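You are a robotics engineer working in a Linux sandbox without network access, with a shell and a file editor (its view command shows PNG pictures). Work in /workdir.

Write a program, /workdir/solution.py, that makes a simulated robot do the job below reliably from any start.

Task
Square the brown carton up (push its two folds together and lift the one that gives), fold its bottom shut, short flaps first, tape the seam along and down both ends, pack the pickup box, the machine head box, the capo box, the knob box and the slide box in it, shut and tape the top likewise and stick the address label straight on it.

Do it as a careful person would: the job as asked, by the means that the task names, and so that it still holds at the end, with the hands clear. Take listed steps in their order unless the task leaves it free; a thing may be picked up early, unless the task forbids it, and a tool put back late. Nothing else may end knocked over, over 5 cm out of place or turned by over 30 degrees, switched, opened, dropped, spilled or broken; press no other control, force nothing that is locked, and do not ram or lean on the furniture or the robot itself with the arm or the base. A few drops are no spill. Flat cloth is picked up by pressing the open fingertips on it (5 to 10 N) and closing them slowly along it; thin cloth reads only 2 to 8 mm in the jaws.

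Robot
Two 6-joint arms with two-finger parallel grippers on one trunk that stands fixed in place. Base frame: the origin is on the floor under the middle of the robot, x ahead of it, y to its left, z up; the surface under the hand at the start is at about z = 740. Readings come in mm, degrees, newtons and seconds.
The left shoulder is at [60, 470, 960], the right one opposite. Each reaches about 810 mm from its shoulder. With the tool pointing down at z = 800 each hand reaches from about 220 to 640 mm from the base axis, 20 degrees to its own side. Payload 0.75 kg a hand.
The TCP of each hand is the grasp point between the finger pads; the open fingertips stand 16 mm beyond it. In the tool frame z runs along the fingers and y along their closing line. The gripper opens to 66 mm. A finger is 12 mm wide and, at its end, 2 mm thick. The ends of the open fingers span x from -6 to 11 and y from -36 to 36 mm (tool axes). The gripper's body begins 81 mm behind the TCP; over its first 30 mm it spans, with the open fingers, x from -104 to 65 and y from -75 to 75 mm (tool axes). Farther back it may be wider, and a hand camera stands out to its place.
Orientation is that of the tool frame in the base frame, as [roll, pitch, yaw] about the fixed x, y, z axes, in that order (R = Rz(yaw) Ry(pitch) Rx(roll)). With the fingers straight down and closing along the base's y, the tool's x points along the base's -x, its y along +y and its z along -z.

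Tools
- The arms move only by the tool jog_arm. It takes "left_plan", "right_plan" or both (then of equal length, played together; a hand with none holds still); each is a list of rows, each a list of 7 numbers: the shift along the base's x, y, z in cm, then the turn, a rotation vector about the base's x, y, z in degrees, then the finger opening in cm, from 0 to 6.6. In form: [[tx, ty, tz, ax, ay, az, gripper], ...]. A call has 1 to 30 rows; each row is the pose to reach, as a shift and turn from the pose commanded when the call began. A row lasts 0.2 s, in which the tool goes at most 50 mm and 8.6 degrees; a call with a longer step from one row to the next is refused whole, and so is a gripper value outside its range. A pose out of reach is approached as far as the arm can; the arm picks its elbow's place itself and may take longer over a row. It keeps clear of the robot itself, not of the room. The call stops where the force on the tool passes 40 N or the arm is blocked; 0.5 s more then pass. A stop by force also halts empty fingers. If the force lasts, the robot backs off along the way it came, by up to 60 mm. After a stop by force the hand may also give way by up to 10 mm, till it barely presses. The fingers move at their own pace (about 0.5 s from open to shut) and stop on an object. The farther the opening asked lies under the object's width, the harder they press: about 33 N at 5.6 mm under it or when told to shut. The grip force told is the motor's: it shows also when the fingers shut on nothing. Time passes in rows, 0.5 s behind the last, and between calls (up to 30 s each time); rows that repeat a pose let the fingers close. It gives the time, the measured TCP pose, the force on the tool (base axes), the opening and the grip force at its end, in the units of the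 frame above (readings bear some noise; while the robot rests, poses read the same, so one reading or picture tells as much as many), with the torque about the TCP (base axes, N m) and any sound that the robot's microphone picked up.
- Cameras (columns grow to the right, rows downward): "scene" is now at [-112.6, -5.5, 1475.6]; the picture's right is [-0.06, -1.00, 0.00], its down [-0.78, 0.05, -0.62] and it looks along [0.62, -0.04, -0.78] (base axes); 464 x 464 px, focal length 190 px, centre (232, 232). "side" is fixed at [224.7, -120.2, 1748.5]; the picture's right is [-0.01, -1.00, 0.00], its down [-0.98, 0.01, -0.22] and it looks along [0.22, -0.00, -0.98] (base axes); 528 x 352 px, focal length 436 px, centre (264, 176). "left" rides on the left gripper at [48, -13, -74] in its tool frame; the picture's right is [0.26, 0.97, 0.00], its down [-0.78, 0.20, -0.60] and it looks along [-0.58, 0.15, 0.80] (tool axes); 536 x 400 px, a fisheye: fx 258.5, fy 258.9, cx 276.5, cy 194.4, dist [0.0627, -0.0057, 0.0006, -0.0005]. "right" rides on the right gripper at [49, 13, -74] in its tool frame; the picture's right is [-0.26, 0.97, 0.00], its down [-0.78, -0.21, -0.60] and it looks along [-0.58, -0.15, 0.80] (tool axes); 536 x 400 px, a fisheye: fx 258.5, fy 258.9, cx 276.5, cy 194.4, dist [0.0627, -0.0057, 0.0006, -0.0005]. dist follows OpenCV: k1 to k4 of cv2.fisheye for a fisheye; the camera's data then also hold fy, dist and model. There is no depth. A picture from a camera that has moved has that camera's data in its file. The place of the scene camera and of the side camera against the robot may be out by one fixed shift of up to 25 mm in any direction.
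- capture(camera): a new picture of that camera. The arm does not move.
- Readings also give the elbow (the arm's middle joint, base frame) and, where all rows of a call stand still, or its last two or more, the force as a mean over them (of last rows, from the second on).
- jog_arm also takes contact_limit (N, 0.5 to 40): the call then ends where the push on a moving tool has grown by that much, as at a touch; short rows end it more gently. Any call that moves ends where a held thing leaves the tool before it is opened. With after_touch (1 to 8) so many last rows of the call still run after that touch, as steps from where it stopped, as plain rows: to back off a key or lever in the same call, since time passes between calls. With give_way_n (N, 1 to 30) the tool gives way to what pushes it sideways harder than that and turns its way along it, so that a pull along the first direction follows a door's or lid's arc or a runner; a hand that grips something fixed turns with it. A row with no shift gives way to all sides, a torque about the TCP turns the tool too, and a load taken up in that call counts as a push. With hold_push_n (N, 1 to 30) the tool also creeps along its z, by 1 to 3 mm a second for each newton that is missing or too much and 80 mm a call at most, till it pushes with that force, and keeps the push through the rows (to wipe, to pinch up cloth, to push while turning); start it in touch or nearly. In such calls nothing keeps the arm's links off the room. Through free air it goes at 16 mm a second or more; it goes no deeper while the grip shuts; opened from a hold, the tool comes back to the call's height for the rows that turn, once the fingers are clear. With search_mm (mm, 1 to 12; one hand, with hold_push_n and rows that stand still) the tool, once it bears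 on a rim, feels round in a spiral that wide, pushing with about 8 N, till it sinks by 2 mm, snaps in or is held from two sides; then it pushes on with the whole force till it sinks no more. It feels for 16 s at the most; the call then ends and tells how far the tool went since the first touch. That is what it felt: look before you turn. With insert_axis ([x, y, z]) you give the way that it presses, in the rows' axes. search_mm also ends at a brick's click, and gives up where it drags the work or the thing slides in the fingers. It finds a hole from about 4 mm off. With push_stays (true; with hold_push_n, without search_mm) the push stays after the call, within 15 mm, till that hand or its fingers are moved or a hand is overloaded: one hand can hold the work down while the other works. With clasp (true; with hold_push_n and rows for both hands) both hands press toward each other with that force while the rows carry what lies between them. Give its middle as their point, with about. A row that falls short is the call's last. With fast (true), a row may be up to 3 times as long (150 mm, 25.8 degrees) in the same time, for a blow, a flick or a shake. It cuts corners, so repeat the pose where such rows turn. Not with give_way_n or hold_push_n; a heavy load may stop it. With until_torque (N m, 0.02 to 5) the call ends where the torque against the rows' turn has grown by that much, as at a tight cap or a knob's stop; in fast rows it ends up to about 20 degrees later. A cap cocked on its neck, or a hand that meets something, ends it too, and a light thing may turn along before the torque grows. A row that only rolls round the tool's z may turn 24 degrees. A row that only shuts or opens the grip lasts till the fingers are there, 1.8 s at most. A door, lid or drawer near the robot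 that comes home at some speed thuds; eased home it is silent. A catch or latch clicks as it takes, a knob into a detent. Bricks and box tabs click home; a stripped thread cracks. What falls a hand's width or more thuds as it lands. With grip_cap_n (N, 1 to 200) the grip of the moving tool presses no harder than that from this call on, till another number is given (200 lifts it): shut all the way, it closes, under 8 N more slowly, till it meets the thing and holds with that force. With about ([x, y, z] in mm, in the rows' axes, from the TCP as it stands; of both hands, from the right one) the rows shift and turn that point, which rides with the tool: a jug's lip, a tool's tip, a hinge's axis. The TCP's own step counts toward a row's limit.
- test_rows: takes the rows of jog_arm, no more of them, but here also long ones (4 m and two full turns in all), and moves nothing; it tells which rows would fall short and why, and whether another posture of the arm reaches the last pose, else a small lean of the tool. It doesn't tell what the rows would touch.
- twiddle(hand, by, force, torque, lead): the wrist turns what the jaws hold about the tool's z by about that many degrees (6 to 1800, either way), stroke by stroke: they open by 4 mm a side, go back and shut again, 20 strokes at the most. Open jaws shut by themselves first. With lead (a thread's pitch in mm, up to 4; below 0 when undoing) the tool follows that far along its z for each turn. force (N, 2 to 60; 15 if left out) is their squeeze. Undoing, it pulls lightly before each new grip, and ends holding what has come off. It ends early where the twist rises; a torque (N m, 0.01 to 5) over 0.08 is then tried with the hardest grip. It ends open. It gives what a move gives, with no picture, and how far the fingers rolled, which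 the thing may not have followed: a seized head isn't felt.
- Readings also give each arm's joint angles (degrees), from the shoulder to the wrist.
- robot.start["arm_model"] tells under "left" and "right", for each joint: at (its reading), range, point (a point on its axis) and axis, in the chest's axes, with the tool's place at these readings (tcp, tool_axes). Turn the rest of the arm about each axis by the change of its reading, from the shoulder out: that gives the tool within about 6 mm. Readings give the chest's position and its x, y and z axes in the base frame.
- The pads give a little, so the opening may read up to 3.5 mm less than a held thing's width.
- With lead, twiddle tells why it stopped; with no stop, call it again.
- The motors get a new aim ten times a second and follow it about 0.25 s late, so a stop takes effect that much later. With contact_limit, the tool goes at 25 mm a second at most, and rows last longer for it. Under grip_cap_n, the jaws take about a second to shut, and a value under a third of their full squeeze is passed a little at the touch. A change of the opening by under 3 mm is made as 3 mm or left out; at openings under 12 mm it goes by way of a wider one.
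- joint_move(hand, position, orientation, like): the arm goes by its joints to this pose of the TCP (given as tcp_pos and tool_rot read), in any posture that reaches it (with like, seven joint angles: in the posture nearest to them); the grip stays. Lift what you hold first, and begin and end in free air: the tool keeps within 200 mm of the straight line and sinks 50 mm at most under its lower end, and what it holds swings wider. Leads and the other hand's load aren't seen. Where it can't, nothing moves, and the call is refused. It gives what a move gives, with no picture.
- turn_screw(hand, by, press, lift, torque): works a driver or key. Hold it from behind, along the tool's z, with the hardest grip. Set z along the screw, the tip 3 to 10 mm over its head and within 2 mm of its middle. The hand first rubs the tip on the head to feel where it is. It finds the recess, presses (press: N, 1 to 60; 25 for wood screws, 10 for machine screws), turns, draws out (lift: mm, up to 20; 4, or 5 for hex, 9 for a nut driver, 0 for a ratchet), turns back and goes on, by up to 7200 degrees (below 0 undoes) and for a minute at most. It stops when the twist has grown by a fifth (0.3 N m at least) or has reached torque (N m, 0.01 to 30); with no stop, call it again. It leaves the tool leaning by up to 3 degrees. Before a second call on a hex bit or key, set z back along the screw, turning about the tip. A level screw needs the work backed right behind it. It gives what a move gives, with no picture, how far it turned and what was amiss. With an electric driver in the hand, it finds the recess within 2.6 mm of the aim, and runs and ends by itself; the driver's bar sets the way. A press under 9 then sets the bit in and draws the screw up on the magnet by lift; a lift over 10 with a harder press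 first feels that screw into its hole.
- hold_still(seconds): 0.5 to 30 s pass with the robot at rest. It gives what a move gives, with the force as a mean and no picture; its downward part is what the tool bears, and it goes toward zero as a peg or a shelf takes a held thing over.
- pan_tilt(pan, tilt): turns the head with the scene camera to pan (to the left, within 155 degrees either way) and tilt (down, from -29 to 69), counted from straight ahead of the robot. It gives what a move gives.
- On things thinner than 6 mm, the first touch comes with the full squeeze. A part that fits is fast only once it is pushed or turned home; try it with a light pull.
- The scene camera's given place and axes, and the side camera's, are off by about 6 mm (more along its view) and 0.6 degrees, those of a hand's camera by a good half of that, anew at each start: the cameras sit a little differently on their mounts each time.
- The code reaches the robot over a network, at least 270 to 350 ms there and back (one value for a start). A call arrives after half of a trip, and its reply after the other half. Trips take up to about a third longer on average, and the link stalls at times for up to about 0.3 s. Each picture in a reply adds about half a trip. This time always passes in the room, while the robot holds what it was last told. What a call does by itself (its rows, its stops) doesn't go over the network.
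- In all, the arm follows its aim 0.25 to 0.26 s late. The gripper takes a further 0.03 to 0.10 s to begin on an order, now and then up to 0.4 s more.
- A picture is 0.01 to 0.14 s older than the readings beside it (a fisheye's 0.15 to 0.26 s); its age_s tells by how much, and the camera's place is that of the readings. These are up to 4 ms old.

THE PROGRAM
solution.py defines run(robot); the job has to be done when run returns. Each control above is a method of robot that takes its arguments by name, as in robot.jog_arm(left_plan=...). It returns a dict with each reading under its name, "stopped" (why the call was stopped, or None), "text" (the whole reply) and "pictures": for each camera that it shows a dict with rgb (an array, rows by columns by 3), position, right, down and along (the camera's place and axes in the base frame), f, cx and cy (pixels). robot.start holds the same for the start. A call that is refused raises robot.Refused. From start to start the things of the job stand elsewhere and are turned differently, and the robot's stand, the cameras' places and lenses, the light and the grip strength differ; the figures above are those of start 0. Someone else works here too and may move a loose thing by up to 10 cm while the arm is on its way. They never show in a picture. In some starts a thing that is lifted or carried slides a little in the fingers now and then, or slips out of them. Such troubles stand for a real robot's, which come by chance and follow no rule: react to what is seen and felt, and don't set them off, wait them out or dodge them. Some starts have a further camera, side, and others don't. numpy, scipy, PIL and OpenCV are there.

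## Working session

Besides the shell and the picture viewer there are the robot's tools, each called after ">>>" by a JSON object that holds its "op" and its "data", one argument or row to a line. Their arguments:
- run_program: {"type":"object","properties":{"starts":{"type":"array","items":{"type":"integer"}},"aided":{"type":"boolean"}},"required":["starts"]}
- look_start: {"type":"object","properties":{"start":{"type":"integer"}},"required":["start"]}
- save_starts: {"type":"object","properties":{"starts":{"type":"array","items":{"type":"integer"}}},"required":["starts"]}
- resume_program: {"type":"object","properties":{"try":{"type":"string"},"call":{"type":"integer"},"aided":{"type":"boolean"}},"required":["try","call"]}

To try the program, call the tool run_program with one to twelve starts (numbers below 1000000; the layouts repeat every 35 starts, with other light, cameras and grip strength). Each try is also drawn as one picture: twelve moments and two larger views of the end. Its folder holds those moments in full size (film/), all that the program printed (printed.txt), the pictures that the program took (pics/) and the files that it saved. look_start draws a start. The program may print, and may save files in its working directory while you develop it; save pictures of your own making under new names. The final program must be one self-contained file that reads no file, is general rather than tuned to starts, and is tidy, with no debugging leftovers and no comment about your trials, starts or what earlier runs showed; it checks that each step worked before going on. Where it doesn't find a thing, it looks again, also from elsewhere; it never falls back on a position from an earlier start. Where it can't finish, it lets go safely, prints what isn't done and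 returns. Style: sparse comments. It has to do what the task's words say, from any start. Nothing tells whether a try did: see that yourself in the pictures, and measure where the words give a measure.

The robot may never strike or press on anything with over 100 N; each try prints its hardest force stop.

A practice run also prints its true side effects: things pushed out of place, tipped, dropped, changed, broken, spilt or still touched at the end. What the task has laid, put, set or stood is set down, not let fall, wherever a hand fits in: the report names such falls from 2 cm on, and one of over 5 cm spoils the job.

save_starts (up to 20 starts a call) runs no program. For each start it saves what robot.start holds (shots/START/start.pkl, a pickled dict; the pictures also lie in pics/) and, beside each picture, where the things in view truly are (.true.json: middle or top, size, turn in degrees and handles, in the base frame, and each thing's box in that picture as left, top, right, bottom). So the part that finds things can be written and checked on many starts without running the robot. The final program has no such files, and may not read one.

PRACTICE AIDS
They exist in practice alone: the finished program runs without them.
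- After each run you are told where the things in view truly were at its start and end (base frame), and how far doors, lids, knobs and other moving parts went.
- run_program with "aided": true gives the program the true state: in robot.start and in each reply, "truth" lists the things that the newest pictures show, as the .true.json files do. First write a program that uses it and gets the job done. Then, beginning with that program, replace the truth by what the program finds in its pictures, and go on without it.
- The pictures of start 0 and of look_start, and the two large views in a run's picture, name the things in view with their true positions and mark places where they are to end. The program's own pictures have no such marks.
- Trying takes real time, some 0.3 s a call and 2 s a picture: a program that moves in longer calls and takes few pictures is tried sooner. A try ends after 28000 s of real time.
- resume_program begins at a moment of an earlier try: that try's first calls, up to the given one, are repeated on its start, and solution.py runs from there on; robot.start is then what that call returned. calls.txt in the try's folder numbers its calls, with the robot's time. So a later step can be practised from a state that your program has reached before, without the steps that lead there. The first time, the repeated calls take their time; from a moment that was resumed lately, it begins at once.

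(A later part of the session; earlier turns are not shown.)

```bash
cd /workdir; cat dev/things.py; grep -n "def " dev/eyes.py
```

```text
# ---------------------------------------------------------------- the things

LONG, WIDE, HIGH, FLAP, CARD = 122.0, 82.0, 101.0, 81.0, 3.3
INNER = V(120, 80)
BOXES = {"pickup box": V(88, 52, 38), "machine head box": V(96, 52, 32), "capo box": V(78, 42, 26),
         "knob box": V(56, 40, 28), "slide box": V(72, 32, 32)}
LABEL, FEEDER = V(114, 76, 0), V(118, 120, 75)
ROLL, ROLLER, HANDLE = V(34.5, 8, 0), V(141, -50, 0), V(-52, -18.4, 0)
# The gun rests on its side; after a fall, it may stand on either edge or lie on its other side.
GUN_RESTS = (Pose(), Pose(EZ * 20, Ry(-20.5) @ Rx(-90)), Pose(EZ * 16, Ry(-6) @ Rx(90)), Pose(EZ * -4, Rx(180)))
# Where both hands can work on the standing carton, and the heights of its rim when it is bottom up and upright.
WORK, BOTTOM_UP, UPRIGHT = place(378, -182, TABLE, -52), HIGH + FLAP, HIGH + CARD / 2
INWARD = (EX, -EX, EY, -EY)


def cuboid(size):
    ring = np.array([(1, 1, 1), (1, -1, 1), (-1, -1, 1), (-1, 1, 1)])
    return np.array([np.roll(ring, k, 1) * side for k in range(3) for side in (1, -1)]) * np.divide(size, 2)


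def drum(centre, radius, height):
    stave = cuboid((2 * radius, 0.4 * radius, height))[:4]
    return np.vstack([place(*centre, yaw) @ stave for yaw in np.arange(8) * 22.5])


def edge_points(faces, count=6):
    """Points round each face, and the directions of the edges that they lie on."""
    along = (np.roll(faces, -1, 1) - faces)[:, :, None] / count + np.zeros((count, 1))
    return (faces[:, :, None] + along * (np.arange(count)[:, None] + 0.5)).reshape(-1, 3), along.reshape(-1, 3)


class Carton:
    """Lying, its frame is on the table under the lowest wall and its open end is toward -y.
    Standing, its frame is in the middle of the upper rim. The flaps are those of the open end."""

    def __init__(self, frame, standing=False, skew=90.0, flaps=(0, 0, 0, 0), floored=False):
        self.frame, self.standing, self.skew, self.floored = frame, standing, skew, floored
        self.flaps = np.array(flaps, float)

    def but(self, **state):
        return Carton(**{**vars(self), **state})

    @property
    def rim(self):
        if self.standing:
            return self.frame
        return self.frame @ Pose((INNER[1] * cosd(self.skew), -HIGH / 2, CARD + INNER[1] * sind(self.skew)), Rx(90))

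    def faces(self):
        """Walls and flaps as rectangles, in the base frame."""
        across = INNER[1] * V(cosd(self.skew), sind(self.skew), 0)
        corner = lambda i, j: EX * INNER[0] * i + across * j
        hinges = [(corner(-1, 1), corner(-1, -1)), (corner(1, -1), corner(1, 1)),
                  (corner(-1, -1), corner(1, -1)), (corner(1, 1), corner(-1, 1))]
        faces = []
        for k, (a, b) in enumerate(hinges):
            inward, drop = np.cross(EZ, unit(b - a)), EZ * (4 if k < 2 else 0)
            a, b = a - inward * CARD / 2, b - inward * CARD / 2
            faces.append([a - drop, b - drop, b + drop - EZ * HIGH, a + drop - EZ * HIGH])
            for base, up, angle in ((-drop, EZ, self.flaps[k]), (drop - EZ * HIGH, -EZ, 90 * self.floored)):
                out = FLAP * (up * cosd(angle) + inward * sind(angle))
                c, d = a + base + unit(b - a) * 3, b + base - unit(b - a) * 3
                faces.append([c, d, d + out, c + out])
        return self.rim @ np.array(faces)

    def skin(self):
        faces = self.faces()
        normal = np.cross(faces[:, 1] - faces[:, 0], faces[:, 2] - faces[:, 1])[:, None]
        normal *= CARD / 2 / np.linalg.norm(normal, axis=2, keepdims=True)
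        return np.vstack([faces + normal, faces - normal])

    def sweep(self, way, skip=0):
        """Points all over the carton as it goes along with a way's poses."""
        points = way[0].inv() @ edge_points(self.faces())[0]
        return np.vstack([pose @ points for pose in dense(way, 40, 15)[skip:]])

    def block(self):
        points = self.frame.inv() @ self.faces().reshape(-1, 3)
        low, high = points.min(0), points.max(0)
        return self.frame @ Pose((low + high) / 2), high - low + 4


def on_flap(k, angle, radius, along=0.0, off=5.0):
    """A point over the outer face of a flap, in the rim's frame."""
    inward = INWARD[k]
    hinge = -inward * LONG - EZ * 4 + EY * along if k < 2 else -inward * WIDE + EX * along
    return hinge + radius * (EZ * cosd(angle) + inward * sind(angle)) + off * (EZ * sind(angle) - inward * cosd(angle))


def gun_shape():
    """The roll and the handle; the tape on its way, and the roller."""
    return (np.vstack([drum(ROLL, 53.6, 49), cuboid((129, 20, 30)) + V(-90, -18, -1)]),
            np.vstack([place(107, -13, 0, -61.3) @ cuboid((106, 1, 48)), drum(ROLLER, 11, 48)]))


def gun_at(x, z, tilt):
    """The tape gun with its roller at a place over the seam, in the rim's frame."""
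    R = np.stack([-EZ, EX, -EY], 1) @ Rz(-tilt)
    return Pose(V(x, 0, z) - R @ ROLLER, R)
21:def slid(pose, x):
25:def posed(pose, parts):
29:def box_looks(name, size, behind=(BARE,)):
33:def both_fingers(points, opening):
37:def cells(points):
41:def charted(chart, points):
45:def patch(points):
50:def tally(views, vote, z):
60:def empty(views, points):
66:def peaks(chart, size, among):
76:    def __init__(self, thing, met, missed):
81:def best(matches):
85:def locate(parts, guesses, views, reaches=(16, 9, 5, 3, 3)):
87:    def match(guess, reaches):
97:def in_hand(parts, tool, hold, views, spread):
104:def printed(box, size, views):
111:def varied(carton, x):
115:def leeway(carton):
120:def match_carton(carton, views):
125:def brown_covered(carton, views):
130:def grope_for_carton(carton, views):
144:    def __init__(self, rig):
158:    def see(self, *names):
173:    def hide_floor(self, view):
177:    def seat(self, view):
183:    def facing(self, arm, eye, target, roll):
188:    def aim(self, arm, target, eyes):
192:    def stand_back(self, *arms):
198:    def lost(self, name):
205:    def survey(self):
223:    def tour(self, arm, targets):
237:    def find_table(self, views):
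247:    def search(self, parts, z, size, views, yaws, anchor=np.zeros(3), among=True, count=1, reaches=(16, 9, 5, 3, 3)):
252:    def find_mount(self, views):
256:        def model(x):
263:    def calibrate(self, views, things, reaches):
265:        def model(x):
278:    def take_stock(self, views, flat):
313:    def map_clutter(self, views):
325:    def under(self, names, margin):
330:    def besides(self, *names):
336:    def put_gun(self, gun):
340:    def search_gun(self, views, parts=GUN, rest=Pose()):
347:    def look_at_gun(self, least=0.55):
355:    def find_gun(self):
374:    def gun_in_hand(self, arm, hold, views=None):
383:    def put_label(self, label):
387:    def search_label(self, views):
391:    def look_at_label(self):
402:    def label_on_feeder(self):
407:    def label_on_carton(self, spot):
414:    def put_box(self, name, box):
418:    def search_box(self, name, size, views, among=True):
425:    def find_box(self, name, views, reach=0, least=4):
446:    def look_at_boxes(self, views=None):
453:    def hunt(self, target, arms):
465:    def look_at_box(self, name, arm):
468:    def box_in_hand(self, name, arm, hold):
476:    def expect(self, **state):
481:    def search_carton(self, way, views):
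488:    def look_at_carton(self, views=None):
504:    def seam_taped(self):
511:        def contrast(view, points):
```

```bash
cd /workdir; sed -n 1,204p dev/eyes.py; sed -n 410,519p dev/eyes.py
```

```text
# ---------------------------------------------------------------- finding the things

CARTON_VOTES, FINGER_VOTES = votes([BROWN], (BARE, PALE)), votes([DARK, HIDDEN], range(DARK))
LABEL_VOTES, GUN_VOTES = votes([PALE], (BARE, DARK, BROWN, ORANGE)), votes([RED, ORANGE])
BOX_KINDS = dict(zip(BOXES, (DARK, RED, BLUE, YELLOW, GREEN)))
# The looks of things: their parts as (faces, votes).
FLAT = [(Carton(Pose((-WIDE, 0, 0)), skew=2).skin(), CARTON_VOTES)]
GUN = [(gun_shape()[0], GUN_VOTES)]
WHOLE_GUN = [(np.vstack(gun_shape()), votes([RED, ORANGE, BROWN], (BARE, PALE)))]
STICKER = [(cuboid(LABEL)[:1], LABEL_VOTES)]
DISPENSER = STICKER + [(cuboid(FEEDER) + V(26, 0, -FEEDER[2] / 2), votes([DARK]))]
FINGERTIP = np.array([(-1.5, 0, 16), (8.7, 0.2, 16), (14.8, 15.5, -16), (-12.2, 2.7, -16)])
GRID = np.dstack(np.meshgrid(np.arange(150.0, 900, 5), np.arange(-950.0, 700, 5), [0.0], indexing="ij"))
CAMERAS = ("scene", "side", "left", "right")
# How far the cameras' mounts, and the arms' joints and feet, may be off.
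ERRORS = np.r_[[12, 12, 12, .5, .5, .5] * 2, [1.5, 1.5, 1.5, .25, .25, .25] * 2, [.8, .8, .8, 2.5, 2.5, 2.5, 4, 4, 4] * 2]


def slid(pose, x):
    return pose @ place(x[0], x[1], 0, x[2])


def posed(pose, parts):
    return [(pose @ faces, vote) for faces, vote in parts]


def box_looks(name, size, behind=(BARE,)):
    return [(cuboid(size), votes([BOX_KINDS[name]], behind))]


def both_fingers(points, opening):
    return np.array([(points + EY * opening / 2) * V(1, side, 1) for side in (1, -1)])


def cells(points):
    return (points[..., 1::-1] - GRID[0, 0, 1::-1]) / 5


def charted(chart, points):
    return sample(chart.astype(np.uint8), cells(points)) > 0


def patch(points):
    """The convex part of the map that some points span."""
    return cv2.fillPoly(np.zeros(GRID.shape[:2], np.uint8), [cv2.convexHull(np.round(cells(points)).astype(np.int32))], 1) > 0


def tally(views, vote, z):
    """A map of the table: the mean vote of the views on each point at a height."""
    total, count = 0.0, 0.5
    for view in views:
        kind = sample(view.kind + 1, view.project(GRID + EZ * z))
        total = total + np.r_[0, vote][kind]
        count = count + ((kind > 0) & (kind != HIDDEN + 1))
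    return total / count


def empty(views, points):
    """Which points some view looks through to the bare table."""
    bare = lambda view: cv2.erode((view.kind == BARE).astype(np.uint8), np.ones((3, 3)))
    return sum(sample(bare(view), view.project(points)) for view in views) > len(views) // 12


def peaks(chart, size, among):
    """The places on a map that stand out as blobs of a size, the clearest first."""
    chart = ndimage.gaussian_filter(chart, size / 25) - ndimage.gaussian_filter(np.maximum(chart, 0), size / 7)
    tops = among & (chart == ndimage.maximum_filter(chart, int(size / 8)))
    return GRID[tops][np.argsort(-chart[tops])]


class Match:
    """Where a thing was found, and how much of its outline the pictures bear out and belie."""

    def __init__(self, thing, met, missed):
        self.thing, self.met, self.missed = thing, met, missed
        self.score, self.share = met - missed, met / (met + missed + 1)


def best(matches):
    return max(matches, key=lambda match: match.score, default=Match(None, 0, 0))


def locate(parts, guesses, views, reaches=(16, 9, 5, 3, 3)):
    """The best match of a thing that rests on something, from some first guesses."""
    def match(guess, reaches):
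        x, met, missed = fit(lambda x: posed(slid(guess, x), parts), V(25, 25, 15), views, reaches)
        return Match(slid(guess, x), met, missed)
    if len(guesses) > 1:
        cover = lambda guess: sum(view.cover(*part) for view in views for part in posed(guess, parts))
        guesses = sorted(guesses, key=cover, reverse=True)[:max(2, len(guesses) // 3)]
        guesses = [best(match(guess, reaches[:-1]) for guess in guesses).thing]
    return match(guesses[0], reaches)


def in_hand(parts, tool, hold, views, spread):
    """How a held thing has settled between the fingers: the tool in its frame."""
    moved = lambda x: hold @ Pose(x[:3], turn(x[3:])).inv()
    x, met, missed = fit(lambda x: posed(tool @ moved(x).inv(), parts), spread, views, (16, 12, 9, 5, 3, 3))
    return Match(moved(x), met, missed)


def printed(box, size, views):
    """Whether a box's top shows white print on black, as no shadow does."""
    top = box @ (np.array([list(product(np.linspace(-0.4, 0.4, 20), np.linspace(-0.4, 0.4, 10), [0.5]))]) * size)
    shares = (np.bincount(sample(view.kind + 1, view.project(top))[0], minlength=11)[1:] / 200 for view in views)
    return any(share[PALE] > 0.08 and share[DARK:].sum() > 0.3 and share[PALE:].sum() > 0.85 for share in shares)


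def varied(carton, x):
    return Carton(slid(carton.frame, x), carton.standing, np.clip(carton.skew + x[3], 1, 130), carton.flaps + x[4:], carton.floored)


def leeway(carton):
    """How far the carton's place, skew and flaps may differ from what is expected."""
    return V(20, 20, 8, 1e-3 if carton.floored else 5, *[12 if carton.skew > 60 else 1e-3] * 4)


def match_carton(carton, views):
    x, met, missed = fit(lambda x: [(varied(carton, x).skin(), CARTON_VOTES)], leeway(carton), views, (16, 10, 6, 4, 3, 3))
    return Match(varied(carton, x), met, missed)


def brown_covered(carton, views):
    skin = carton.skin()
    return sum(view.cover(skin, CARTON_VOTES) / (np.count_nonzero(view.kind == BROWN) + 3000) for view in views)


def grope_for_carton(carton, views):
    """A first guess at a carton that is far from what was expected."""
    merit = lambda x: brown_covered(varied(carton, x), views) - np.abs(x).sum() / 5000
    x, steps = np.zeros(8), np.diag([30, 30, 8, 12, 15, 15, 15, 15])
    for span in (4, 4, 3, 2):
        for k in range(8):
            if leeway(varied(carton, x))[k] > 1:
                tries = [x + steps[k] * n for n in range(-2 * span, 2 * span + 1) if k > 2 or abs(n) <= span]
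                x = max((y for y in tries if np.all(np.abs(carton.flaps + y[4:] - 30) < 75)), key=merit, default=x)
        steps = steps * 0.7
    return varied(carton, x)


class Eyes:
    def __init__(self, rig):
        self.rig, self.room, self.arms = rig, rig.room, {arm.name: arm for arm in rig.arms}
        pictures = rig.robot.start["pictures"]
        self.tints = {name: table_tint(picture["rgb"]) for name, picture in pictures.items()}
        self.fixed = [name for name in CAMERAS[:2] if name in pictures]
        self.lens = {name: arm.raw.inv() @ V(*pictures[name]["position"]) for name, arm in self.arms.items()}
        self.mounts, self.errors = {name: Pose() for name in CAMERAS}, np.zeros(len(ERRORS))
        self.nominal = dict(self.mounts)
        self.boxes, self.sizes, self.ways = {}, dict(BOXES), {}
        self.carton = self.last_seen = self.label = self.gun = self.top = self.free = None
        self.aside = np.zeros(3)

    # -- cameras

    def see(self, *names):
        views = []
        for name in names or (*self.fixed, *self.arms):
            view = View(name, self.rig.robot.capture(camera=name)["pictures"][name], self.tints[name])
            fingers, arm = (), self.arms.get(name)
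            if arm:
                view.q, view.opening, view.tool = arm.q_now, arm.width, arm.raw
                fingers = arm.now @ both_fingers(FINGER, arm.width)
            self.seat(view)
            view.hide(np.vstack([other.balls(other.q_now)[:11 if other is arm else None] for other in self.rig.arms]), fingers)
            if self.top is not None:
                self.hide_floor(view)
            views.append(view)
        return views

    def hide_floor(self, view):
        ground = view.ground()
        view.kind[(view.kind == BROWN) & (ground[..., 0] < 420) & ~charted(self.top, ground)] = HIDDEN

    def seat(self, view):
        view.pose = view.given @ self.mounts[view.name]
        if view.name in self.arms:
            arm = self.arms[view.name]
            view.pose = arm.true(view.q) @ arm.fk(view.q).inv() @ view.pose

    def facing(self, arm, eye, target, roll):
        """The tool pose that puts a hand's camera at a point, with the target clear of the fingers."""
        sight = Pose(self.lens[arm.name], axes(V(-0.3, 0.08 * arm.side, 0.95), x=EX))
        return Pose(eye, axes(target - eye, x=-EZ) @ Rz(roll)) @ sight.inv()

    def aim(self, arm, target, eyes):
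        rolls = (0, 30, -30, 60, -60, 90, -90, 135, -135, 180)
        self.rig.begin(arm, [[[self.facing(arm, eye, target, roll)]] for eye in eyes for roll in rolls], 66)

    def stand_back(self, *arms):
        for arm in arms or self.rig.arms:
            eye = (V(340, 240, 1090) if arm.side > 0 else V(330, -560, 1130)) + self.aside
            if np.linalg.norm(arm.aim @ self.lens[arm.name] - eye) > 45 or arm.grip < 66:
                self.aim(arm, WORK.p + EZ * 90, [eye, eye + V(-30, 30 * arm.side, 20)])

    def lost(self, name):
        """The next look will be from elsewhere."""
        self.aside = Rz(self.rig.dice.uniform(0, 360)) @ V(70, 0, 0)
        return Mishap(f"the {name} isn't to be seen")

    # -- the survey

        return match.share > 0.5

    # -- the boxes

    def put_box(self, name, box):
        self.boxes[name] = place(*box.p[:2], TABLE + self.sizes[name][2] / 2, box.yaw)
        self.room[name] = (self.boxes[name], self.sizes[name])

    def search_box(self, name, size, views, among=True):
        dark = BOX_KINDS[name] == DARK
        among = among & self.besides("feeder", "gun", *(other for other in self.boxes if dark and other != name))
        matches = self.search(box_looks(name, size), TABLE + size[2] / 2, BOXES[name][0], views, range(0, 180, 30),
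                              EZ * size[2] / 4, among, 20 if dark else 3)
        return best(match for match in matches if not dark or printed(match.thing, size, views) or match.share > 0.9)

    def find_box(self, name, views, reach=0, least=4):
        """Whether a box is where it was, or else within some reach of that place on any of its sides."""
        size, last = self.sizes[name], self.boxes[name]
        match = locate(box_looks(name, size), [last], views)
        if BOX_KINDS[name] == DARK and printed(match.thing, size, views):
            # Its outline doesn't show against other dark things.
            match = Match(match.thing, match.met, match.missed / 4)
        doubtful = match.missed > 0.4 * match.met + 3
        among = (np.linalg.norm((GRID - last.p)[..., :2], axis=2) < reach) & (GRID[..., 0] < 800)
        for order in ([0, 1, 2], [0, 2, 1], [1, 2, 0]) if doubtful and reach else ():
            other = self.search_box(name, BOXES[name][order], views, among)
            if other.share > 0.6 and other.score > max(least, 1.15 * match.score):
                match, size = other, BOXES[name][order]
        check(name, match, size)
        if doubtful and not reach:
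            return False
        if match.share > 0.55 and match.met > 4:
            self.sizes[name] = size
            self.put_box(name, match.thing)
        return match.share > 0.55 or match.missed < 3

    def look_at_boxes(self, views=None):
        views = views or self.see()
        for name in [name for name in reversed(BOXES) if name in self.boxes and not self.find_box(name, views)]:
            views = self.hunt(self.boxes[name].p, self.rig.arms)
            if not any(self.find_box(name, views, reach) for reach in (160, np.inf)):
                raise self.lost(name)

    def hunt(self, target, arms):
        """Pictures of the place where a thing was, also from near by."""
        views = []
        self.stand_back()
        for arm in arms:
            eyes = [target + unit(arm.shoulder - target) * V(far, far, 0) + self.aside + EZ * 330 for far in (100, 180, 260, 340, 20)]
            with suppress(Mishap):
                self.aim(arm, target, eyes)
                views += self.see(arm.name)
            self.stand_back(arm)
        return views + self.see()

    def look_at_box(self, name, arm):
        return self.boxes[name] if self.find_box(name, self.see(*self.fixed, arm.name), 160, 18) else None

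    def box_in_hand(self, name, arm, hold):
        match = in_hand(box_looks(name, self.sizes[name], (BARE, BROWN)), arm.now, hold, self.see(*self.fixed, arm.name),
                        V(8, 1, 8, 1.5, 8, 1.5))
        check(name, Match(arm.now @ match.thing.inv(), match.met, match.missed), hold.gap(match.thing))
        return match.thing if match.share > 0.7 and match.met > 12 else hold

    # -- the carton

    def expect(self, **state):
        self.carton = self.carton.but(**state)
        self.ways[self.carton.standing] = self.carton
        self.room["carton"] = self.carton.block()

    def search_carton(self, way, views):
        """A first guess at the carton anywhere on the table, lying or standing in some way."""
        spot = peaks(tally(views, CARTON_VOTES, TABLE + 80), 240, self.top)[0]
        frame = way.frame + (spot - way.block()[0].p) * V(1, 1, 0)
        return max((way.but(frame=frame.turned(EZ * yaw, spot)) for yaw in range(-90, 91, 15)),
                   key=lambda guess: brown_covered(guess, views))

    def look_at_carton(self, views=None):
        views = views or self.see()
        match = match_carton(self.carton, views)
        for k, guess in enumerate((self.carton, self.last_seen, *self.ways.values())):
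            if match.share < (0.9 if k < 2 else 0.78):
                other = match_carton(grope_for_carton(guess if k < 2 else self.search_carton(guess, views), views), views)
                gain = brown_covered(other.thing, views) - brown_covered(match.thing, views)
                log('    alt', k, round(gain, 3), round(other.share, 2), round(match.share, 2))
                match = other if gain > 0.015 and other.share > match.share - 0.03 else match
        check('carton', match, views)
        if match.share < 0.6:
            raise self.lost("carton")
        self.carton = self.last_seen = match.thing
        self.expect()
        return self.carton

    def seam_taped(self):
        """Whether the flaps lie shut with tape along the seam, and whether tape shows on both end walls."""
        views = self.see()
        carton = self.look_at_carton(views)
        strips = [(EZ, [(x + dx, y, 2) for dx in range(-20, 21, 5) for y in (-10, 10)]) for x in (-95, -45, 0, 45, 95)]
        strips += [(EX * end, [(end * (LONG + 2), y, z) for y in range(-12, 13, 4) for z in (-15, -20, -25)]) for end in (1, -1)]

        def contrast(view, points):
            """How much more orange a strip is than the card on both sides of it."""
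            colour = sample(view.colour, view.project(carton.frame @ (points + EY * V(0, -50, 50)[:, None, None]))) + 1e-3
            strip, *sides = np.median(np.log(colour[..., 0] / colour[..., 2]), axis=1)
            return strip - max(sides)
        shown = [max((contrast(view, points) for view in views if unit(carton.frame.inv() @ view.pose.p - points[0]) @ normal > 0.15),
                     default=0) for normal, points in strips]
        log('TAPE', [round(float(s), 2) for s in shown], carton.flaps)
        return carton.flaps[2:].min() > 68 and min(shown[:5]) > 0.22, min(shown[5:]) > 0.09
```

```bash
cd /workdir; grep -E "^site|gun gripped|see gun" runs/106_start33/log.txt | /tmp/f 150 | head -8; awk '/snap/,0' runs/106_start33/log.txt | /tmp/f 220 | head -60
```

```text
site standing 23 [ 378. -182.] -52 80
site lying 39 [ 422. -185.] -66 73
site flat 31 [430. 20.] -104 30
 see gun #579 74/0 [ 466.9 -449.9 769. ] 14 err[1.9 1.1 0. ] 0.5 
 see gun #585 123/1 [ 466.5 -450.5 769. ] 15 err[1.5 0.5 0. ] 0.7 
 see gun #590 102/0 [ 466.5 -450.6 769. ] 15 err[1.5 0.4 0. ] 0.7 
gun gripped #592 r e[-1.1 0.3 0.3] F[-2. -2.8 4.3] w22 | C[319, -233, 871] yaw-58 tilt90 fbf=53 ftf=1.5 lbf=88.8 lw=87.6 rbf=88.7 
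 see gun #600 216/58 [ 525.6 -405.4 1087.4] 113 err[-0.4 -2.4 -0.6] 1.5 [2.9 2.4]
TEXT 646 heard: snap
tape #646 r e[ -1.5 -2.8 -21.8] F[-0.1 1.2 -6.1] w23 roller[-182. -5. 61.9] 1rip snap | C[325, -238, 871] yaw-56 tilt90 bbf=90.2 btf=1.2 fbf=90.2 lbf=89.9 lw=87.6 
RESYNC left True [-2. -2.4 15.5]
begin return_gun right 12.3 [2] 7 [ -3.4 12. 88.8 -8.3 85.9 127.8]
RESYNC right True [ -7. -0.7 -28.4]
 see gun #656 137/60 [ 442.1 -493.5 917.2] 54 err[-0.9 1.5 -2.8] -2.6 [6.2 5.3]
begin return_gun right 8.8 [2] 7 [ -6.1 10.2 89.7 -3.9 84. 123.9]
STOP stopped in row 2 (right hand): the force on the tool passed its limit at 44 N (the readings are from after the stop); the commanded pose is now the measured one []
MISHAP stopped in row 2 (right hand): the force on the tool passed its limit at 44 N (the readings are from after the stop); the commanded pose is now the measured one
begin return_gun right 10.9 [2] 7 [ -6.1 10.2 89.7 -3.9 84. 123.9]
RESYNC right True [-4.9 0.3 1.8]
 see gun #669 135/73 [ 448.3 -493.4 938. ] 52 err[-0.7 1.6 -2. ] -2.6 [1.8 0.8]
begin return_gun right 8.7 [2] 7 [ -6.4 9.6 90.2 -3.6 83.3 123.4]
STOP stopped in row 2 (right hand): the force on the tool passed its limit at 49 N (the readings are from after the stop); the commanded pose is now the measured one []
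MISHAP stopped in row 2 (right hand): the force on the tool passed its limit at 49 N (the readings are from after the stop); the commanded pose is now the measured one
begin return_gun right 10.9 [2] 7 [ -6.4 9.6 90.2 -3.6 83.3 123.4]
RESYNC right True [-2.2 0.7 2.7]
 see gun #684 130/79 [ 455.1 -491.3 943.1] 50 err[-0.9 1.7 -1.9] -3.2 [0.5 0.7]
begin return_gun right 8.7 [2] 7 [ -6.2 10. 89.7 -4.1 83.9 123.7]
STOP stopped in row 2 (right hand): the force on the tool passed its limit at 41 N (the readings are from after the stop); the commanded pose is now the measured one []
MISHAP stopped in row 2 (right hand): the force on the tool passed its limit at 41 N (the readings are from after the stop); the commanded pose is now the measured one
begin return_gun right 11.0 [2] 7 [ -6.2 10. 89.7 -4.1 83.9 123.7]
RESYNC right True [-4.5 -1.2 2.4]
 see gun #698 132/74 [ 450.3 -491.1 939.9] 52 err[-0.7 0.9 -2.1] -1.6 [1.5 0.6]
begin return_gun right 9.0 [2] 7 [ -5.7 9.7 90.1 -4.6 83.7 124.1]
STOP stopped in row 2 (right hand): the force on the tool passed its limit at 40 N (the readings are from after the stop); the commanded pose is now the measured one []
MISHAP stopped in row 2 (right hand): the force on the tool passed its limit at 40 N (the readings are from after the stop); the commanded pose is now the measured one
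```

View /workdir/runs/106_start33/film.png

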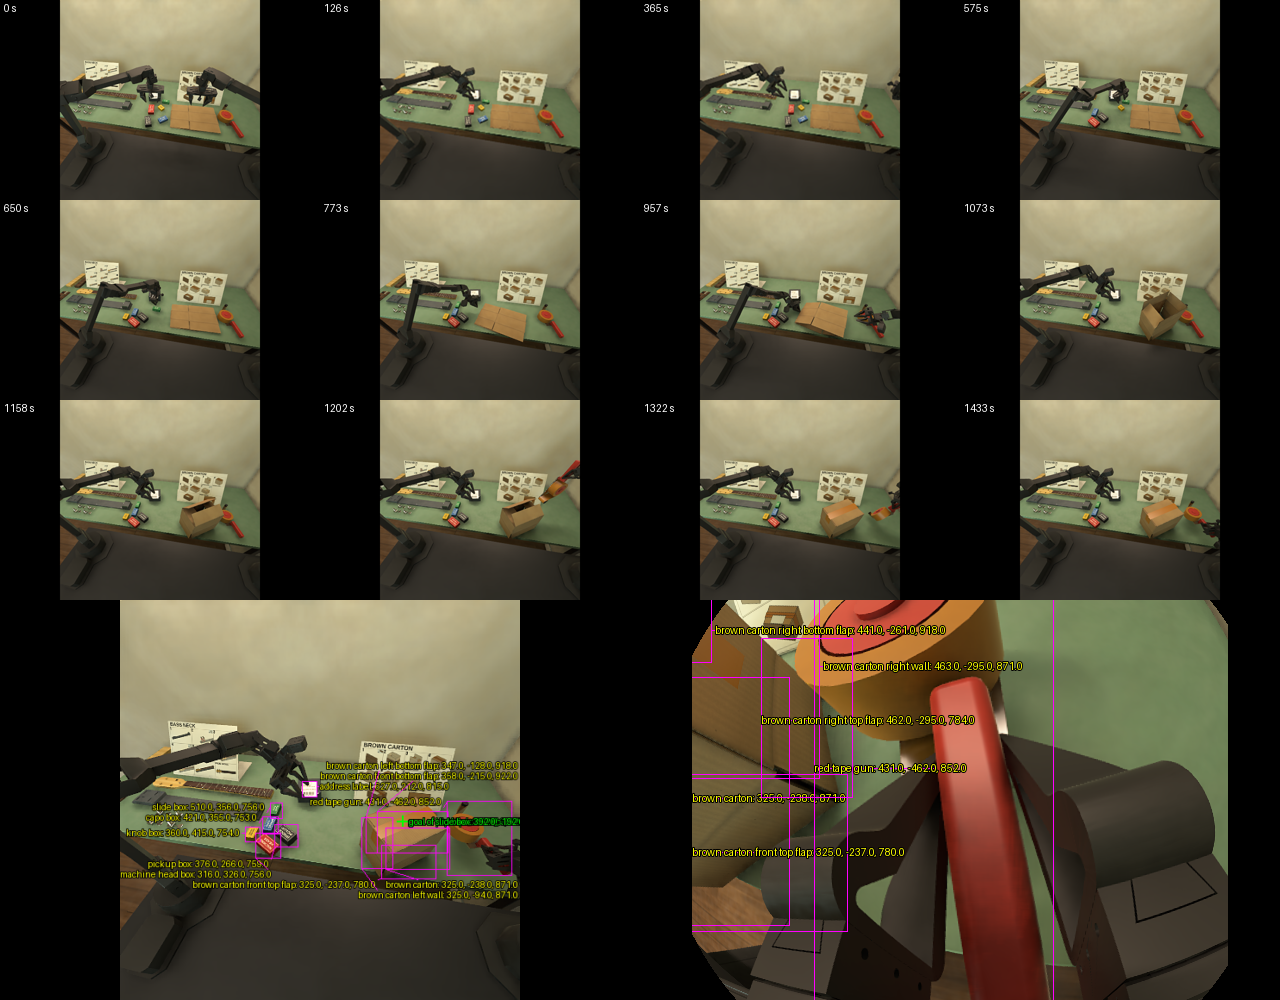

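```bash
cd /workdir; sed -n 640,668p runs/106_start33/calls.txt | cut -c1-260; grep -n "RESYNC" -B22 -A22 dev/core.py | sed -n 1,110p
```

```text
640 1288.0 s jog_arm
641 1289.5 s jog_arm
642 1291.4 s jog_arm
643 1293.6 s jog_arm
644 1295.5 s jog_arm
645 1302.4 s jog_arm
646 1306.7 s jog_arm
647 1309.2 s jog_arm
648 1311.8 s jog_arm
649 1312.9 s joint_move
650 1319.9 s jog_arm
651 1320.9 s jog_arm
652 1322.0 s joint_move
653 1322.4 s capture
654 1322.9 s capture
655 1323.5 s capture
656 1324.0 s capture
657 1325.3 s jog_arm
658 1326.4 s jog_arm
659 1333.3 s jog_arm
660 1334.8 s jog_arm
661 1336.8 s jog_arm
662 1339.4 s jog_arm
663 1346.3 s jog_arm
664 1350.5 s jog_arm
665 1351.6 s joint_move
666 1351.9 s capture
667 1352.4 s capture
668 1353.0 s capture
475-        """Go by joint way points. Tells why the arm stopped, if it did."""
476-        track, at, arm.trim = [], arm.q, np.zeros(6)
477-        for q in way:
478-            if q[4] * at[4] < 0:
479-                stop, track = track and self.play({arm: track}, **options), []
480-                if stop:
481-                    return stop
482-                if self.by_joints(arm, q):
483-                    at = q
484-            probe = [arm.fk(at + (q - at) * t) for t in np.linspace(0, 1, 13)]
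485-            steps = np.array([a.gap(b) for a, b in zip(probe, probe[1:])]).max(0) * 12
486-            count = int(np.ceil(max(steps[0] / 32, steps[1] / 6.5, np.abs(q - at).max() / 9) - 1e-3))
487-            track += [(at + (q - at) * (i + 1) / count, grip) for i in range(count)]
488-            at = q
489-        return self.play({arm: track or [(at, grip)]}, **options) if track or grip != arm.grip else None
490-
491-    def travel(self, arm, goal, grip=None, ignore=(), **options):
492-        grip = arm.grip if grip is None else grip
493-        for _ in range(3):
494-            stop = self.pass_through(arm, self.route(arm, goal, ignore), grip, **options)
495-            if np.abs(arm.q_now - goal).max() < 12 and not stop:
496-                if arm.astray or arm.now.gap(arm.aim)[0] > 10:
497:                    log('RESYNC', arm.name, arm.astray, arm.now.p - arm.aim.p)
498-                    self.by_joints(arm, goal)
499-                return
500-            log('TRAVEL MISS', arm.name, stop, arm.q_now, goal)
501-            if stop and "left the tool" in stop:
502-                raise Mishap(stop)
503-            if np.abs(arm.q_now - arm.q).max() > 12:
504-                self.resync(arm)
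505-        raise Mishap(f"the {arm.name} arm doesn't get where it is sent")
506-
507-    def choose(self, arm, plans, ignore=(), beside=None, lenient=False):
508-        """The best of some plans, each a list of legs of poses: (cost, plan, joint path)."""
509-        best = (np.inf, None, None)
510-        for k, plan in enumerate(plans):
511-            cost, path = self.rate(arm, sum(plan, []), ignore, beside, lenient)
512-            if cost + 0.1 * k < best[0]:
513-                best = (cost + 0.1 * k, plan, path)
514-            if best[0] < 2.5 + 0.1 * k:
515-                break
516-        return best
517-
518-    def begin(self, arm, plans, grip=None, ignore=(), beside=None, **options):
519-        """Go to the start of the best of some plans, and give that plan."""
```

```bash
cd /workdir; sed -n 195,474p dev/core.py; sed -n 518,546p dev/core.py
```

```text
        gaps = gauge([block for name, block in self.items() if not name.startswith(ignore)])
        return lambda balls: np.minimum(gaps(balls), self.clutter.query(balls[:, :3], distance_upper_bound=100)[0] - balls[:, 3])


class Arm:
    def __init__(self, name, start):
        self.name = name
        self.side = 1.0 if name == "left" else -1.0
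        self.shoulder = V(60, 470 * self.side, 960)
        self.offset, self.shift = np.zeros(6), np.zeros(3)
        self.way, self.trim = np.zeros(6), np.zeros(6)
        self.astray = False
        self.bear()
        self.read(start)
        self.grip = 0.0 if start[name + '_grip_force'] > 5 else min(self.width, 66.0)
        self.q = self.q_now
        self.sent = self.fk(self.q + self.lead(self.q, self.way))

    def read(self, reply):
        self.q_now = np.array(reply[self.name + "_joint angles"], float)[[0, 1, 3, 4, 5, 6]]
        self.raw = Pose(reply[self.name + "_tcp_pos"],
                        Rotation.from_euler("xyz", reply[self.name + "_tool_rot"], degrees=True).as_matrix())
        self.force = np.array(reply[self.name + "_contact_force"], float)
        self.moment = np.array(reply[self.name + "_moment"], float)
        self.width = reply[self.name + "_gripper_width"]

    def bear(self, load=0.0, cargo=np.zeros((0, 4))):
        """What the hand carries: its mass in kg, and its shape as balls in the tool's frame."""
        self.load, self.cargo = load, cargo

    @property
    def now(self):
        return self.true(self.q_now) @ self.fk(self.q_now).inv() @ self.raw

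    @property
    def aim(self):
        return self.true(self.q)

    def true(self, q):
        return self.fk(q + self.offset) + self.shift

    def chain(self, q):
        s = -self.side
        A = Rz(s * q[0])
        elbow = self.shoulder + A @ Ry(q[1] + CRANK) @ EZ * UPPER
        B = A @ Ry(q[1] + q[2] - 90)
        wrist = elbow + B[:, 0] * FORE
        C = B @ Rx(s * q[3])
        D = C @ Ry(q[4]) @ Rx(s * q[5])
        spin = np.array([s * EZ, A[:, 1], A[:, 1], s * B[:, 0], C[:, 1], s * D[:, 0]])
        return Pose(wrist + D[:, 0] * HAND, D @ Ry(90)), elbow, wrist, spin

    def fk(self, q):
        return self.chain(q)[0]

    def balls(self, q):
        """The arm as balls: rows of x, y, z, radius."""
        tool, elbow, wrist, _ = self.chain(q + self.offset)
        t, hand = np.arange(1, 7)[:, None] / 6, np.vstack([HAND_BALLS, self.cargo])
        points = np.vstack([self.shoulder + (elbow - self.shoulder) * t, elbow + (wrist - elbow) * t,
                            tool @ hand[:, :3]])
        return np.column_stack([points + self.shift, np.r_[[48] * 6, [40] * 6, hand[:, 3]]])

    def elbow_room(self, balls):
        """How far the hand keeps off the arm's own foot and upper arm."""
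        out = np.linalg.norm(balls[10:, :2] - self.shoulder[:2], axis=1) + np.maximum(balls[10:, 2] - 1020, 0) / 2
        return min((out - balls[10:, 3]).min() - 108, clearance(balls[12:], balls[:4]) + 20)

    def postures(self, pose):
        raw = pose - self.shift
        s = -self.side
        d = raw.p - raw.R[:, 2] * HAND - self.shoulder
        r, D = np.hypot(d[0], d[1]), np.linalg.norm(d)
        if D > UPPER + FORE - 1 or r < 60:
            return []
        a = np.degrees(np.arctan2(r, d[2]) - np.arccos((UPPER ** 2 + D * D - FORE ** 2) / (2 * UPPER * D)))
        f = np.degrees(np.arctan2(UPPER * cosd(a) - d[2], r - UPPER * sind(a)))
        M = (Rz(heading(d)) @ Ry(f)).T @ raw.R @ Ry(-90)
        found = []
        for k in (1, -1):
            q = V(s * heading(d), a - CRANK, f + 90 - a + CRANK,
                  s * np.degrees(np.arctan2(k * M[1, 0], -k * M[2, 0])),
                  k * np.degrees(np.arccos(np.clip(M[0, 0], -1, 1))),
                  s * np.degrees(np.arctan2(k * M[0, 1], k * M[0, 2]))) - self.offset
            if np.all(q >= Q_LOW) and np.all(q <= Q_HIGH):
                found.append(q)
        return found

    def ik(self, pose, near):
        return min(self.postures(pose), key=lambda q: np.abs(q - near).max(), default=None)

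    def lead(self, q, way):
        """What to add to the joint angles so that the soft, sticky joints come to rest at q."""
        tool, elbow, wrist, spin = self.chain(q)
        pivots = np.array([self.shoulder, self.shoulder, elbow, wrist, wrist, wrist])
        lever = lambda p: np.cross(spin, p - pivots)[:, 2] / 1000
        moment = (1 + self.load) * lever(tool.p) + 3.65 * lever(wrist) - 0.038 * np.cross(spin, tool.R[:, 0])[:, 2]
        moment[1] += 1.56 * lever(elbow)[1]
        sag = -moment * SAG
        return self.trim - sag + way * (STICTION + 0.56 * np.abs(sag))

    def follow(self, poses, start=None):
        """Joint angles along poses, or None where the arm can't follow them in one posture."""
        q, path = self.q if start is None else start, []
        for pose in poses:
            nxt = self.ik(pose, q)
            if nxt is None or np.abs(nxt - q).max() > 45:
                return None
            path.append(nxt)
            q = nxt
        return path


class Rig:
    def __init__(self, robot):
        self.robot = robot
        self.left, self.right = Arm("left", robot.start), Arm("right", robot.start)
        self.arms = (self.left, self.right)
        self.reply = robot.start
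        self.room, self.sounds = Room(), []
        self.dice = np.random.default_rng(0)

    def other(self, arm):
        return self.right if arm is self.left else self.left

    def take(self, reply):
        self.reply = reply
        self.sounds += [line for line in reply["text"].split("\n") if "heard" in line]
        for arm in self.arms:
            arm.read(reply)
        return reply

    def resync(self, arm):
        """After a stop, what the motors are told is known only roughly."""
        arm.q, arm.astray = arm.q_now, True
        arm.sent = arm.fk(arm.q + arm.lead(arm.q, arm.way))

    def by_joints(self, arm, q):
        """A short move in joint space, which also makes the command known again after a stop."""
        arm.trim, way = np.zeros(6), np.clip(arm.way + (q - arm.q) / 0.15, -1, 1)
        pose = arm.fk(q + arm.lead(q, way))
        try:
            self.take(self.robot.joint_move(
                hand=arm.name, position=pose.p.tolist(), like=np.insert(q, 2, 0).tolist(),
                orientation=Rotation.from_matrix(pose.R).as_euler("xyz", degrees=True).tolist()))
        except self.robot.Refused:
            log('JOINT MOVE refused')
            return False
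        arm.q, arm.way, arm.sent, arm.astray = q, way, pose, False
        return True

    def play(self, tracks, **options):
        """Run joint tracks {arm: [(q, grip)]} of one length. Tells why they stopped, if they did."""
        last, steps = {arm: (arm.q, arm.way, arm.sent, arm.grip) for arm in tracks}, []
        for goals in zip(*tracks.values()):
            step = {}
            for arm, (q, grip) in zip(tracks, goals):
                way = np.clip(last[arm][1] + (q - last[arm][0]) / 0.15, -1, 1)
                step[arm] = (q, way, arm.fk(q + arm.lead(q, way)), grip)
            parts = int(max(max(np.divide(last[arm][2].gap(step[arm][2]), (48, 8.3))) for arm in tracks)) + 1
            steps += [{arm: (q, way, last[arm][2].toward(pose, (i + 1) / parts), grip)
                       for arm, (q, way, pose, grip) in step.items()} for i in range(parts)]
            last = step
        for first in range(0, len(steps), 30):
            batch = steps[first:first + 30]
            plans = {arm.name + "_plan": [[*((pose.p - arm.sent.p) / 10).tolist(),
                                           *turn_of(pose.R @ arm.sent.R.T).tolist(), float(grip) / 10]
                                          for _, _, pose, grip in (step[arm] for step in batch)] for arm in tracks}
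            reply = self.take(self.robot.jog_arm(**plans, **options))
            stop = reply["stopped"]
            for arm in tracks:
                arm.q, arm.way, arm.sent, arm.grip = batch[-1][arm]
                if arm.name + " hand out of reach" in reply["text"]:
                    # One row that falls a little short does no harm.
                    arm.astray = True
                    if not re.search(arm.name + r" hand out of reach.*: row \d+ \(.*short by \d\.", reply["text"]):
                        stop = stop or "out of reach"
            if stop:
                for arm in self.arms if "force" in stop or "blocked" in stop else tracks:
                    self.resync(arm)
                log('STOP', stop, [l for l in reply['text'].split('\n') if 'reach' in l])
                row = re.search(r"row (\d+).*left the tool", stop)
                if row and not any(arm.load for arm in tracks):
                    rest = steps[first + int(row.group(1)):] or steps[-1:]
                    return self.play({arm: [(step[arm][0], step[arm][3]) for step in rest] for arm in tracks}, **options)
                return stop
        return None

    def move(self, ways, step=25.0, swing=6.0, **options):
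        """Straight moves through way points: {arm: [pose or (pose, grip)]}, the lists of one length."""
        ways = {arm: way if isinstance(way, list) else [way] for arm, way in ways.items()}
        at = {arm: (arm.aim, arm.grip) for arm in ways}
        poses, grips = {arm: [] for arm in ways}, {arm: [] for arm in ways}
        for k in range(len(next(iter(ways.values())))):
            goal = {arm: way[k] if isinstance(way[k], tuple) else (way[k], at[arm][1]) for arm, way in ways.items()}
            count = max(1, *(int(np.ceil(max(np.divide(at[arm][0].gap(goal[arm][0]), (step, swing))) - 1e-6))
                             for arm in ways))
            for arm in ways:
                poses[arm] += [at[arm][0].toward(goal[arm][0], (i + 1) / count) for i in range(count)]
                grips[arm] += [goal[arm][1]] * count
            at = goal
        tracks = {}
        for arm in ways:
            path = arm.follow(poses[arm])
            if path is None:
                raise Mishap(f"the {arm.name} arm can't reach {np.round(poses[arm][-1].p)}")
            tracks[arm] = list(zip(path, grips[arm]))
        stop = self.play(tracks, **options)
        if stop:
            raise Mishap(stop)

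    def rate(self, arm, poses, ignore=(), beside=None, lenient=False):
        """The best way for an arm along poses: (cost, joint path). The cost is infinite where there is none."""
        poses, gap, best = dense(poses), self.room.gauge(ignore), (np.inf, None)
        for first in arm.postures(poses[0]):
            path = arm.follow(poses, first)
            if path is None:
                continue
            Q = np.array(path)
            shapes = [arm.balls(q) for q in path[::2] + path[-1:]]
            balls = np.vstack(shapes)
            free = min(gap(balls).min(), np.inf if beside is None else clearance(balls, beside) + 10,
                       *map(arm.elbow_room, shapes))
            slack = min((Q - Q_LOW).min(), (Q_HIGH - Q).min())
            jerk = np.abs(np.diff(Q, axis=0)).max(initial=0)
            if free > (-12 if lenient else -4) and slack > (1.5 if lenient else 4) and jerk < (32 if lenient else 25):
                cost = (max(0, 20 - free, 26 - 3 * free) + max(0, 15 - slack, 51 - 10 * slack) + max(0, jerk - 10)
                        + max(0, 20 - np.abs(Q[:, 4]).min()) / 2 + np.abs(first - arm.q).max() / 60)
                best = min(best, (cost, path), key=lambda b: b[0])
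        return best

    def route(self, arm, goal, ignore=()):
        """Joint way points to a posture, clear of the room and the other arm."""
        gap, other = self.room.gauge(ignore), self.other(arm)
        beside = np.vstack([other.balls(other.q), finger_balls(other.aim, other.width)])

        def free(q):
            balls = arm.balls(q)
            return min(gap(balls).min(), clearance(np.vstack([balls, finger_balls(arm.true(q), arm.width)]), beside),
                       arm.elbow_room(balls))

        def legs(a, b):
            # The rolls can't be steered while the wrist is nearly straight.
            if a[4] * b[4] > 0 and (abs(a[3] - b[3]) < 6 or min(abs(a[4]), abs(b[4])) > 18):
                return [[b]]
            bent = lambda q, like: np.r_[q[:4], np.copysign(max(q[4] * np.sign(like[4]), 22), like[4]), q[5]]
            return [[bent(a, like), bent(b, like), b] for like in (a, b)]

        ends = [(q, free(q)) for q in (arm.q, goal)]

        def passable(a, b):
            for t in np.linspace(0, 1, int(np.abs((b - a) * V(1, 1, 1, 0.5, 0.5, 0.3)).max() / 2.5) + 2)[1:]:
                q = a + (b - a) * t
                need = min(20, *(room - 3 + np.abs(q - end).max() / 2 for end, room in ends))
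                if np.any(q < np.minimum(Q_LOW, arm.q)) or np.any(q > np.maximum(Q_HIGH, arm.q)) or free(q) < need:
                    return False
            return True

        def through(stops):
            way = [arm.q]
            for stop in stops:
                leg = next((leg for leg in legs(way[-1], stop) if all(map(passable, way[-1:] + leg, leg))), None)
                if leg is None:
                    return None
                way += leg
            return way[1:]

        raised = lambda q, by: q - V(0, by, 0, 0, 0, 0)
        tries = [[goal]] + [[raised(arm.q, a), raised(goal, b), goal]
                            for a, b in ((12, 12), (0, 25), (25, 0), (25, 25), (40, 40))]
        for k in range(300):
            if k >= len(tries):
                jolt = lambda: self.dice.normal(0, 1, 6) * V(20, 15, 20, 25, 30, 30)
                tries.append([raised(arm.q, 25) + jolt(), raised(goal, 25) + jolt(), goal])
            way = through(tries[k])
            if way:
                return way
        raise Mishap(f"the {arm.name} arm finds no free way")

    def pass_through(self, arm, way, grip, **options):
    def begin(self, arm, plans, grip=None, ignore=(), beside=None, **options):
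        """Go to the start of the best of some plans, and give that plan."""
        other = self.other(arm)
        beside = other.balls(other.q) if beside is None else beside
        _, plan, path = self.choose(arm, plans, ignore, beside, lenient=True)
        log('begin', __import__('sys')._getframe(1).f_code.co_name, arm.name, round(_, 1), plan and [i for i, p in enumerate(plans) if p is plan], len(plans), path and path[0])
        if plan is None:
            log('WHY', explain(self, arm, plans, ignore, beside))
            raise Awkward(f"the {arm.name} arm can't work at {np.round(plans[0][-1][-1].p)}")
        self.travel(arm, path[0], grip, **options)
        return plan

    def settle(self, *arms, within=1.5, tries=3):
        """Take out what is left between the aim and the reading. For free air only."""
        for _ in range(tries):
            off = [arm for arm in arms if arm.now.gap(arm.aim)[0] > within or arm.now.gap(arm.aim)[1] > 1.0]
            if not off:
                return
            for arm in off:
                miss = arm.q - arm.q_now
                miss[np.abs(miss) < 0.07] = 0
                arm.trim = np.clip(arm.trim + 0.8 * miss, -4, 4)
                arm.way = np.where(miss == 0, arm.way, np.sign(miss))
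            self.play({arm: [(arm.q, arm.grip)] for arm in off})

    def fingers(self, arm, grip, **options):
        arm.grip = grip
        self.take(self.robot.jog_arm(**{arm.name + "_plan": [[0, 0, 0, 0, 0, 0, grip / 10]]}, **options))
        return arm.width
```

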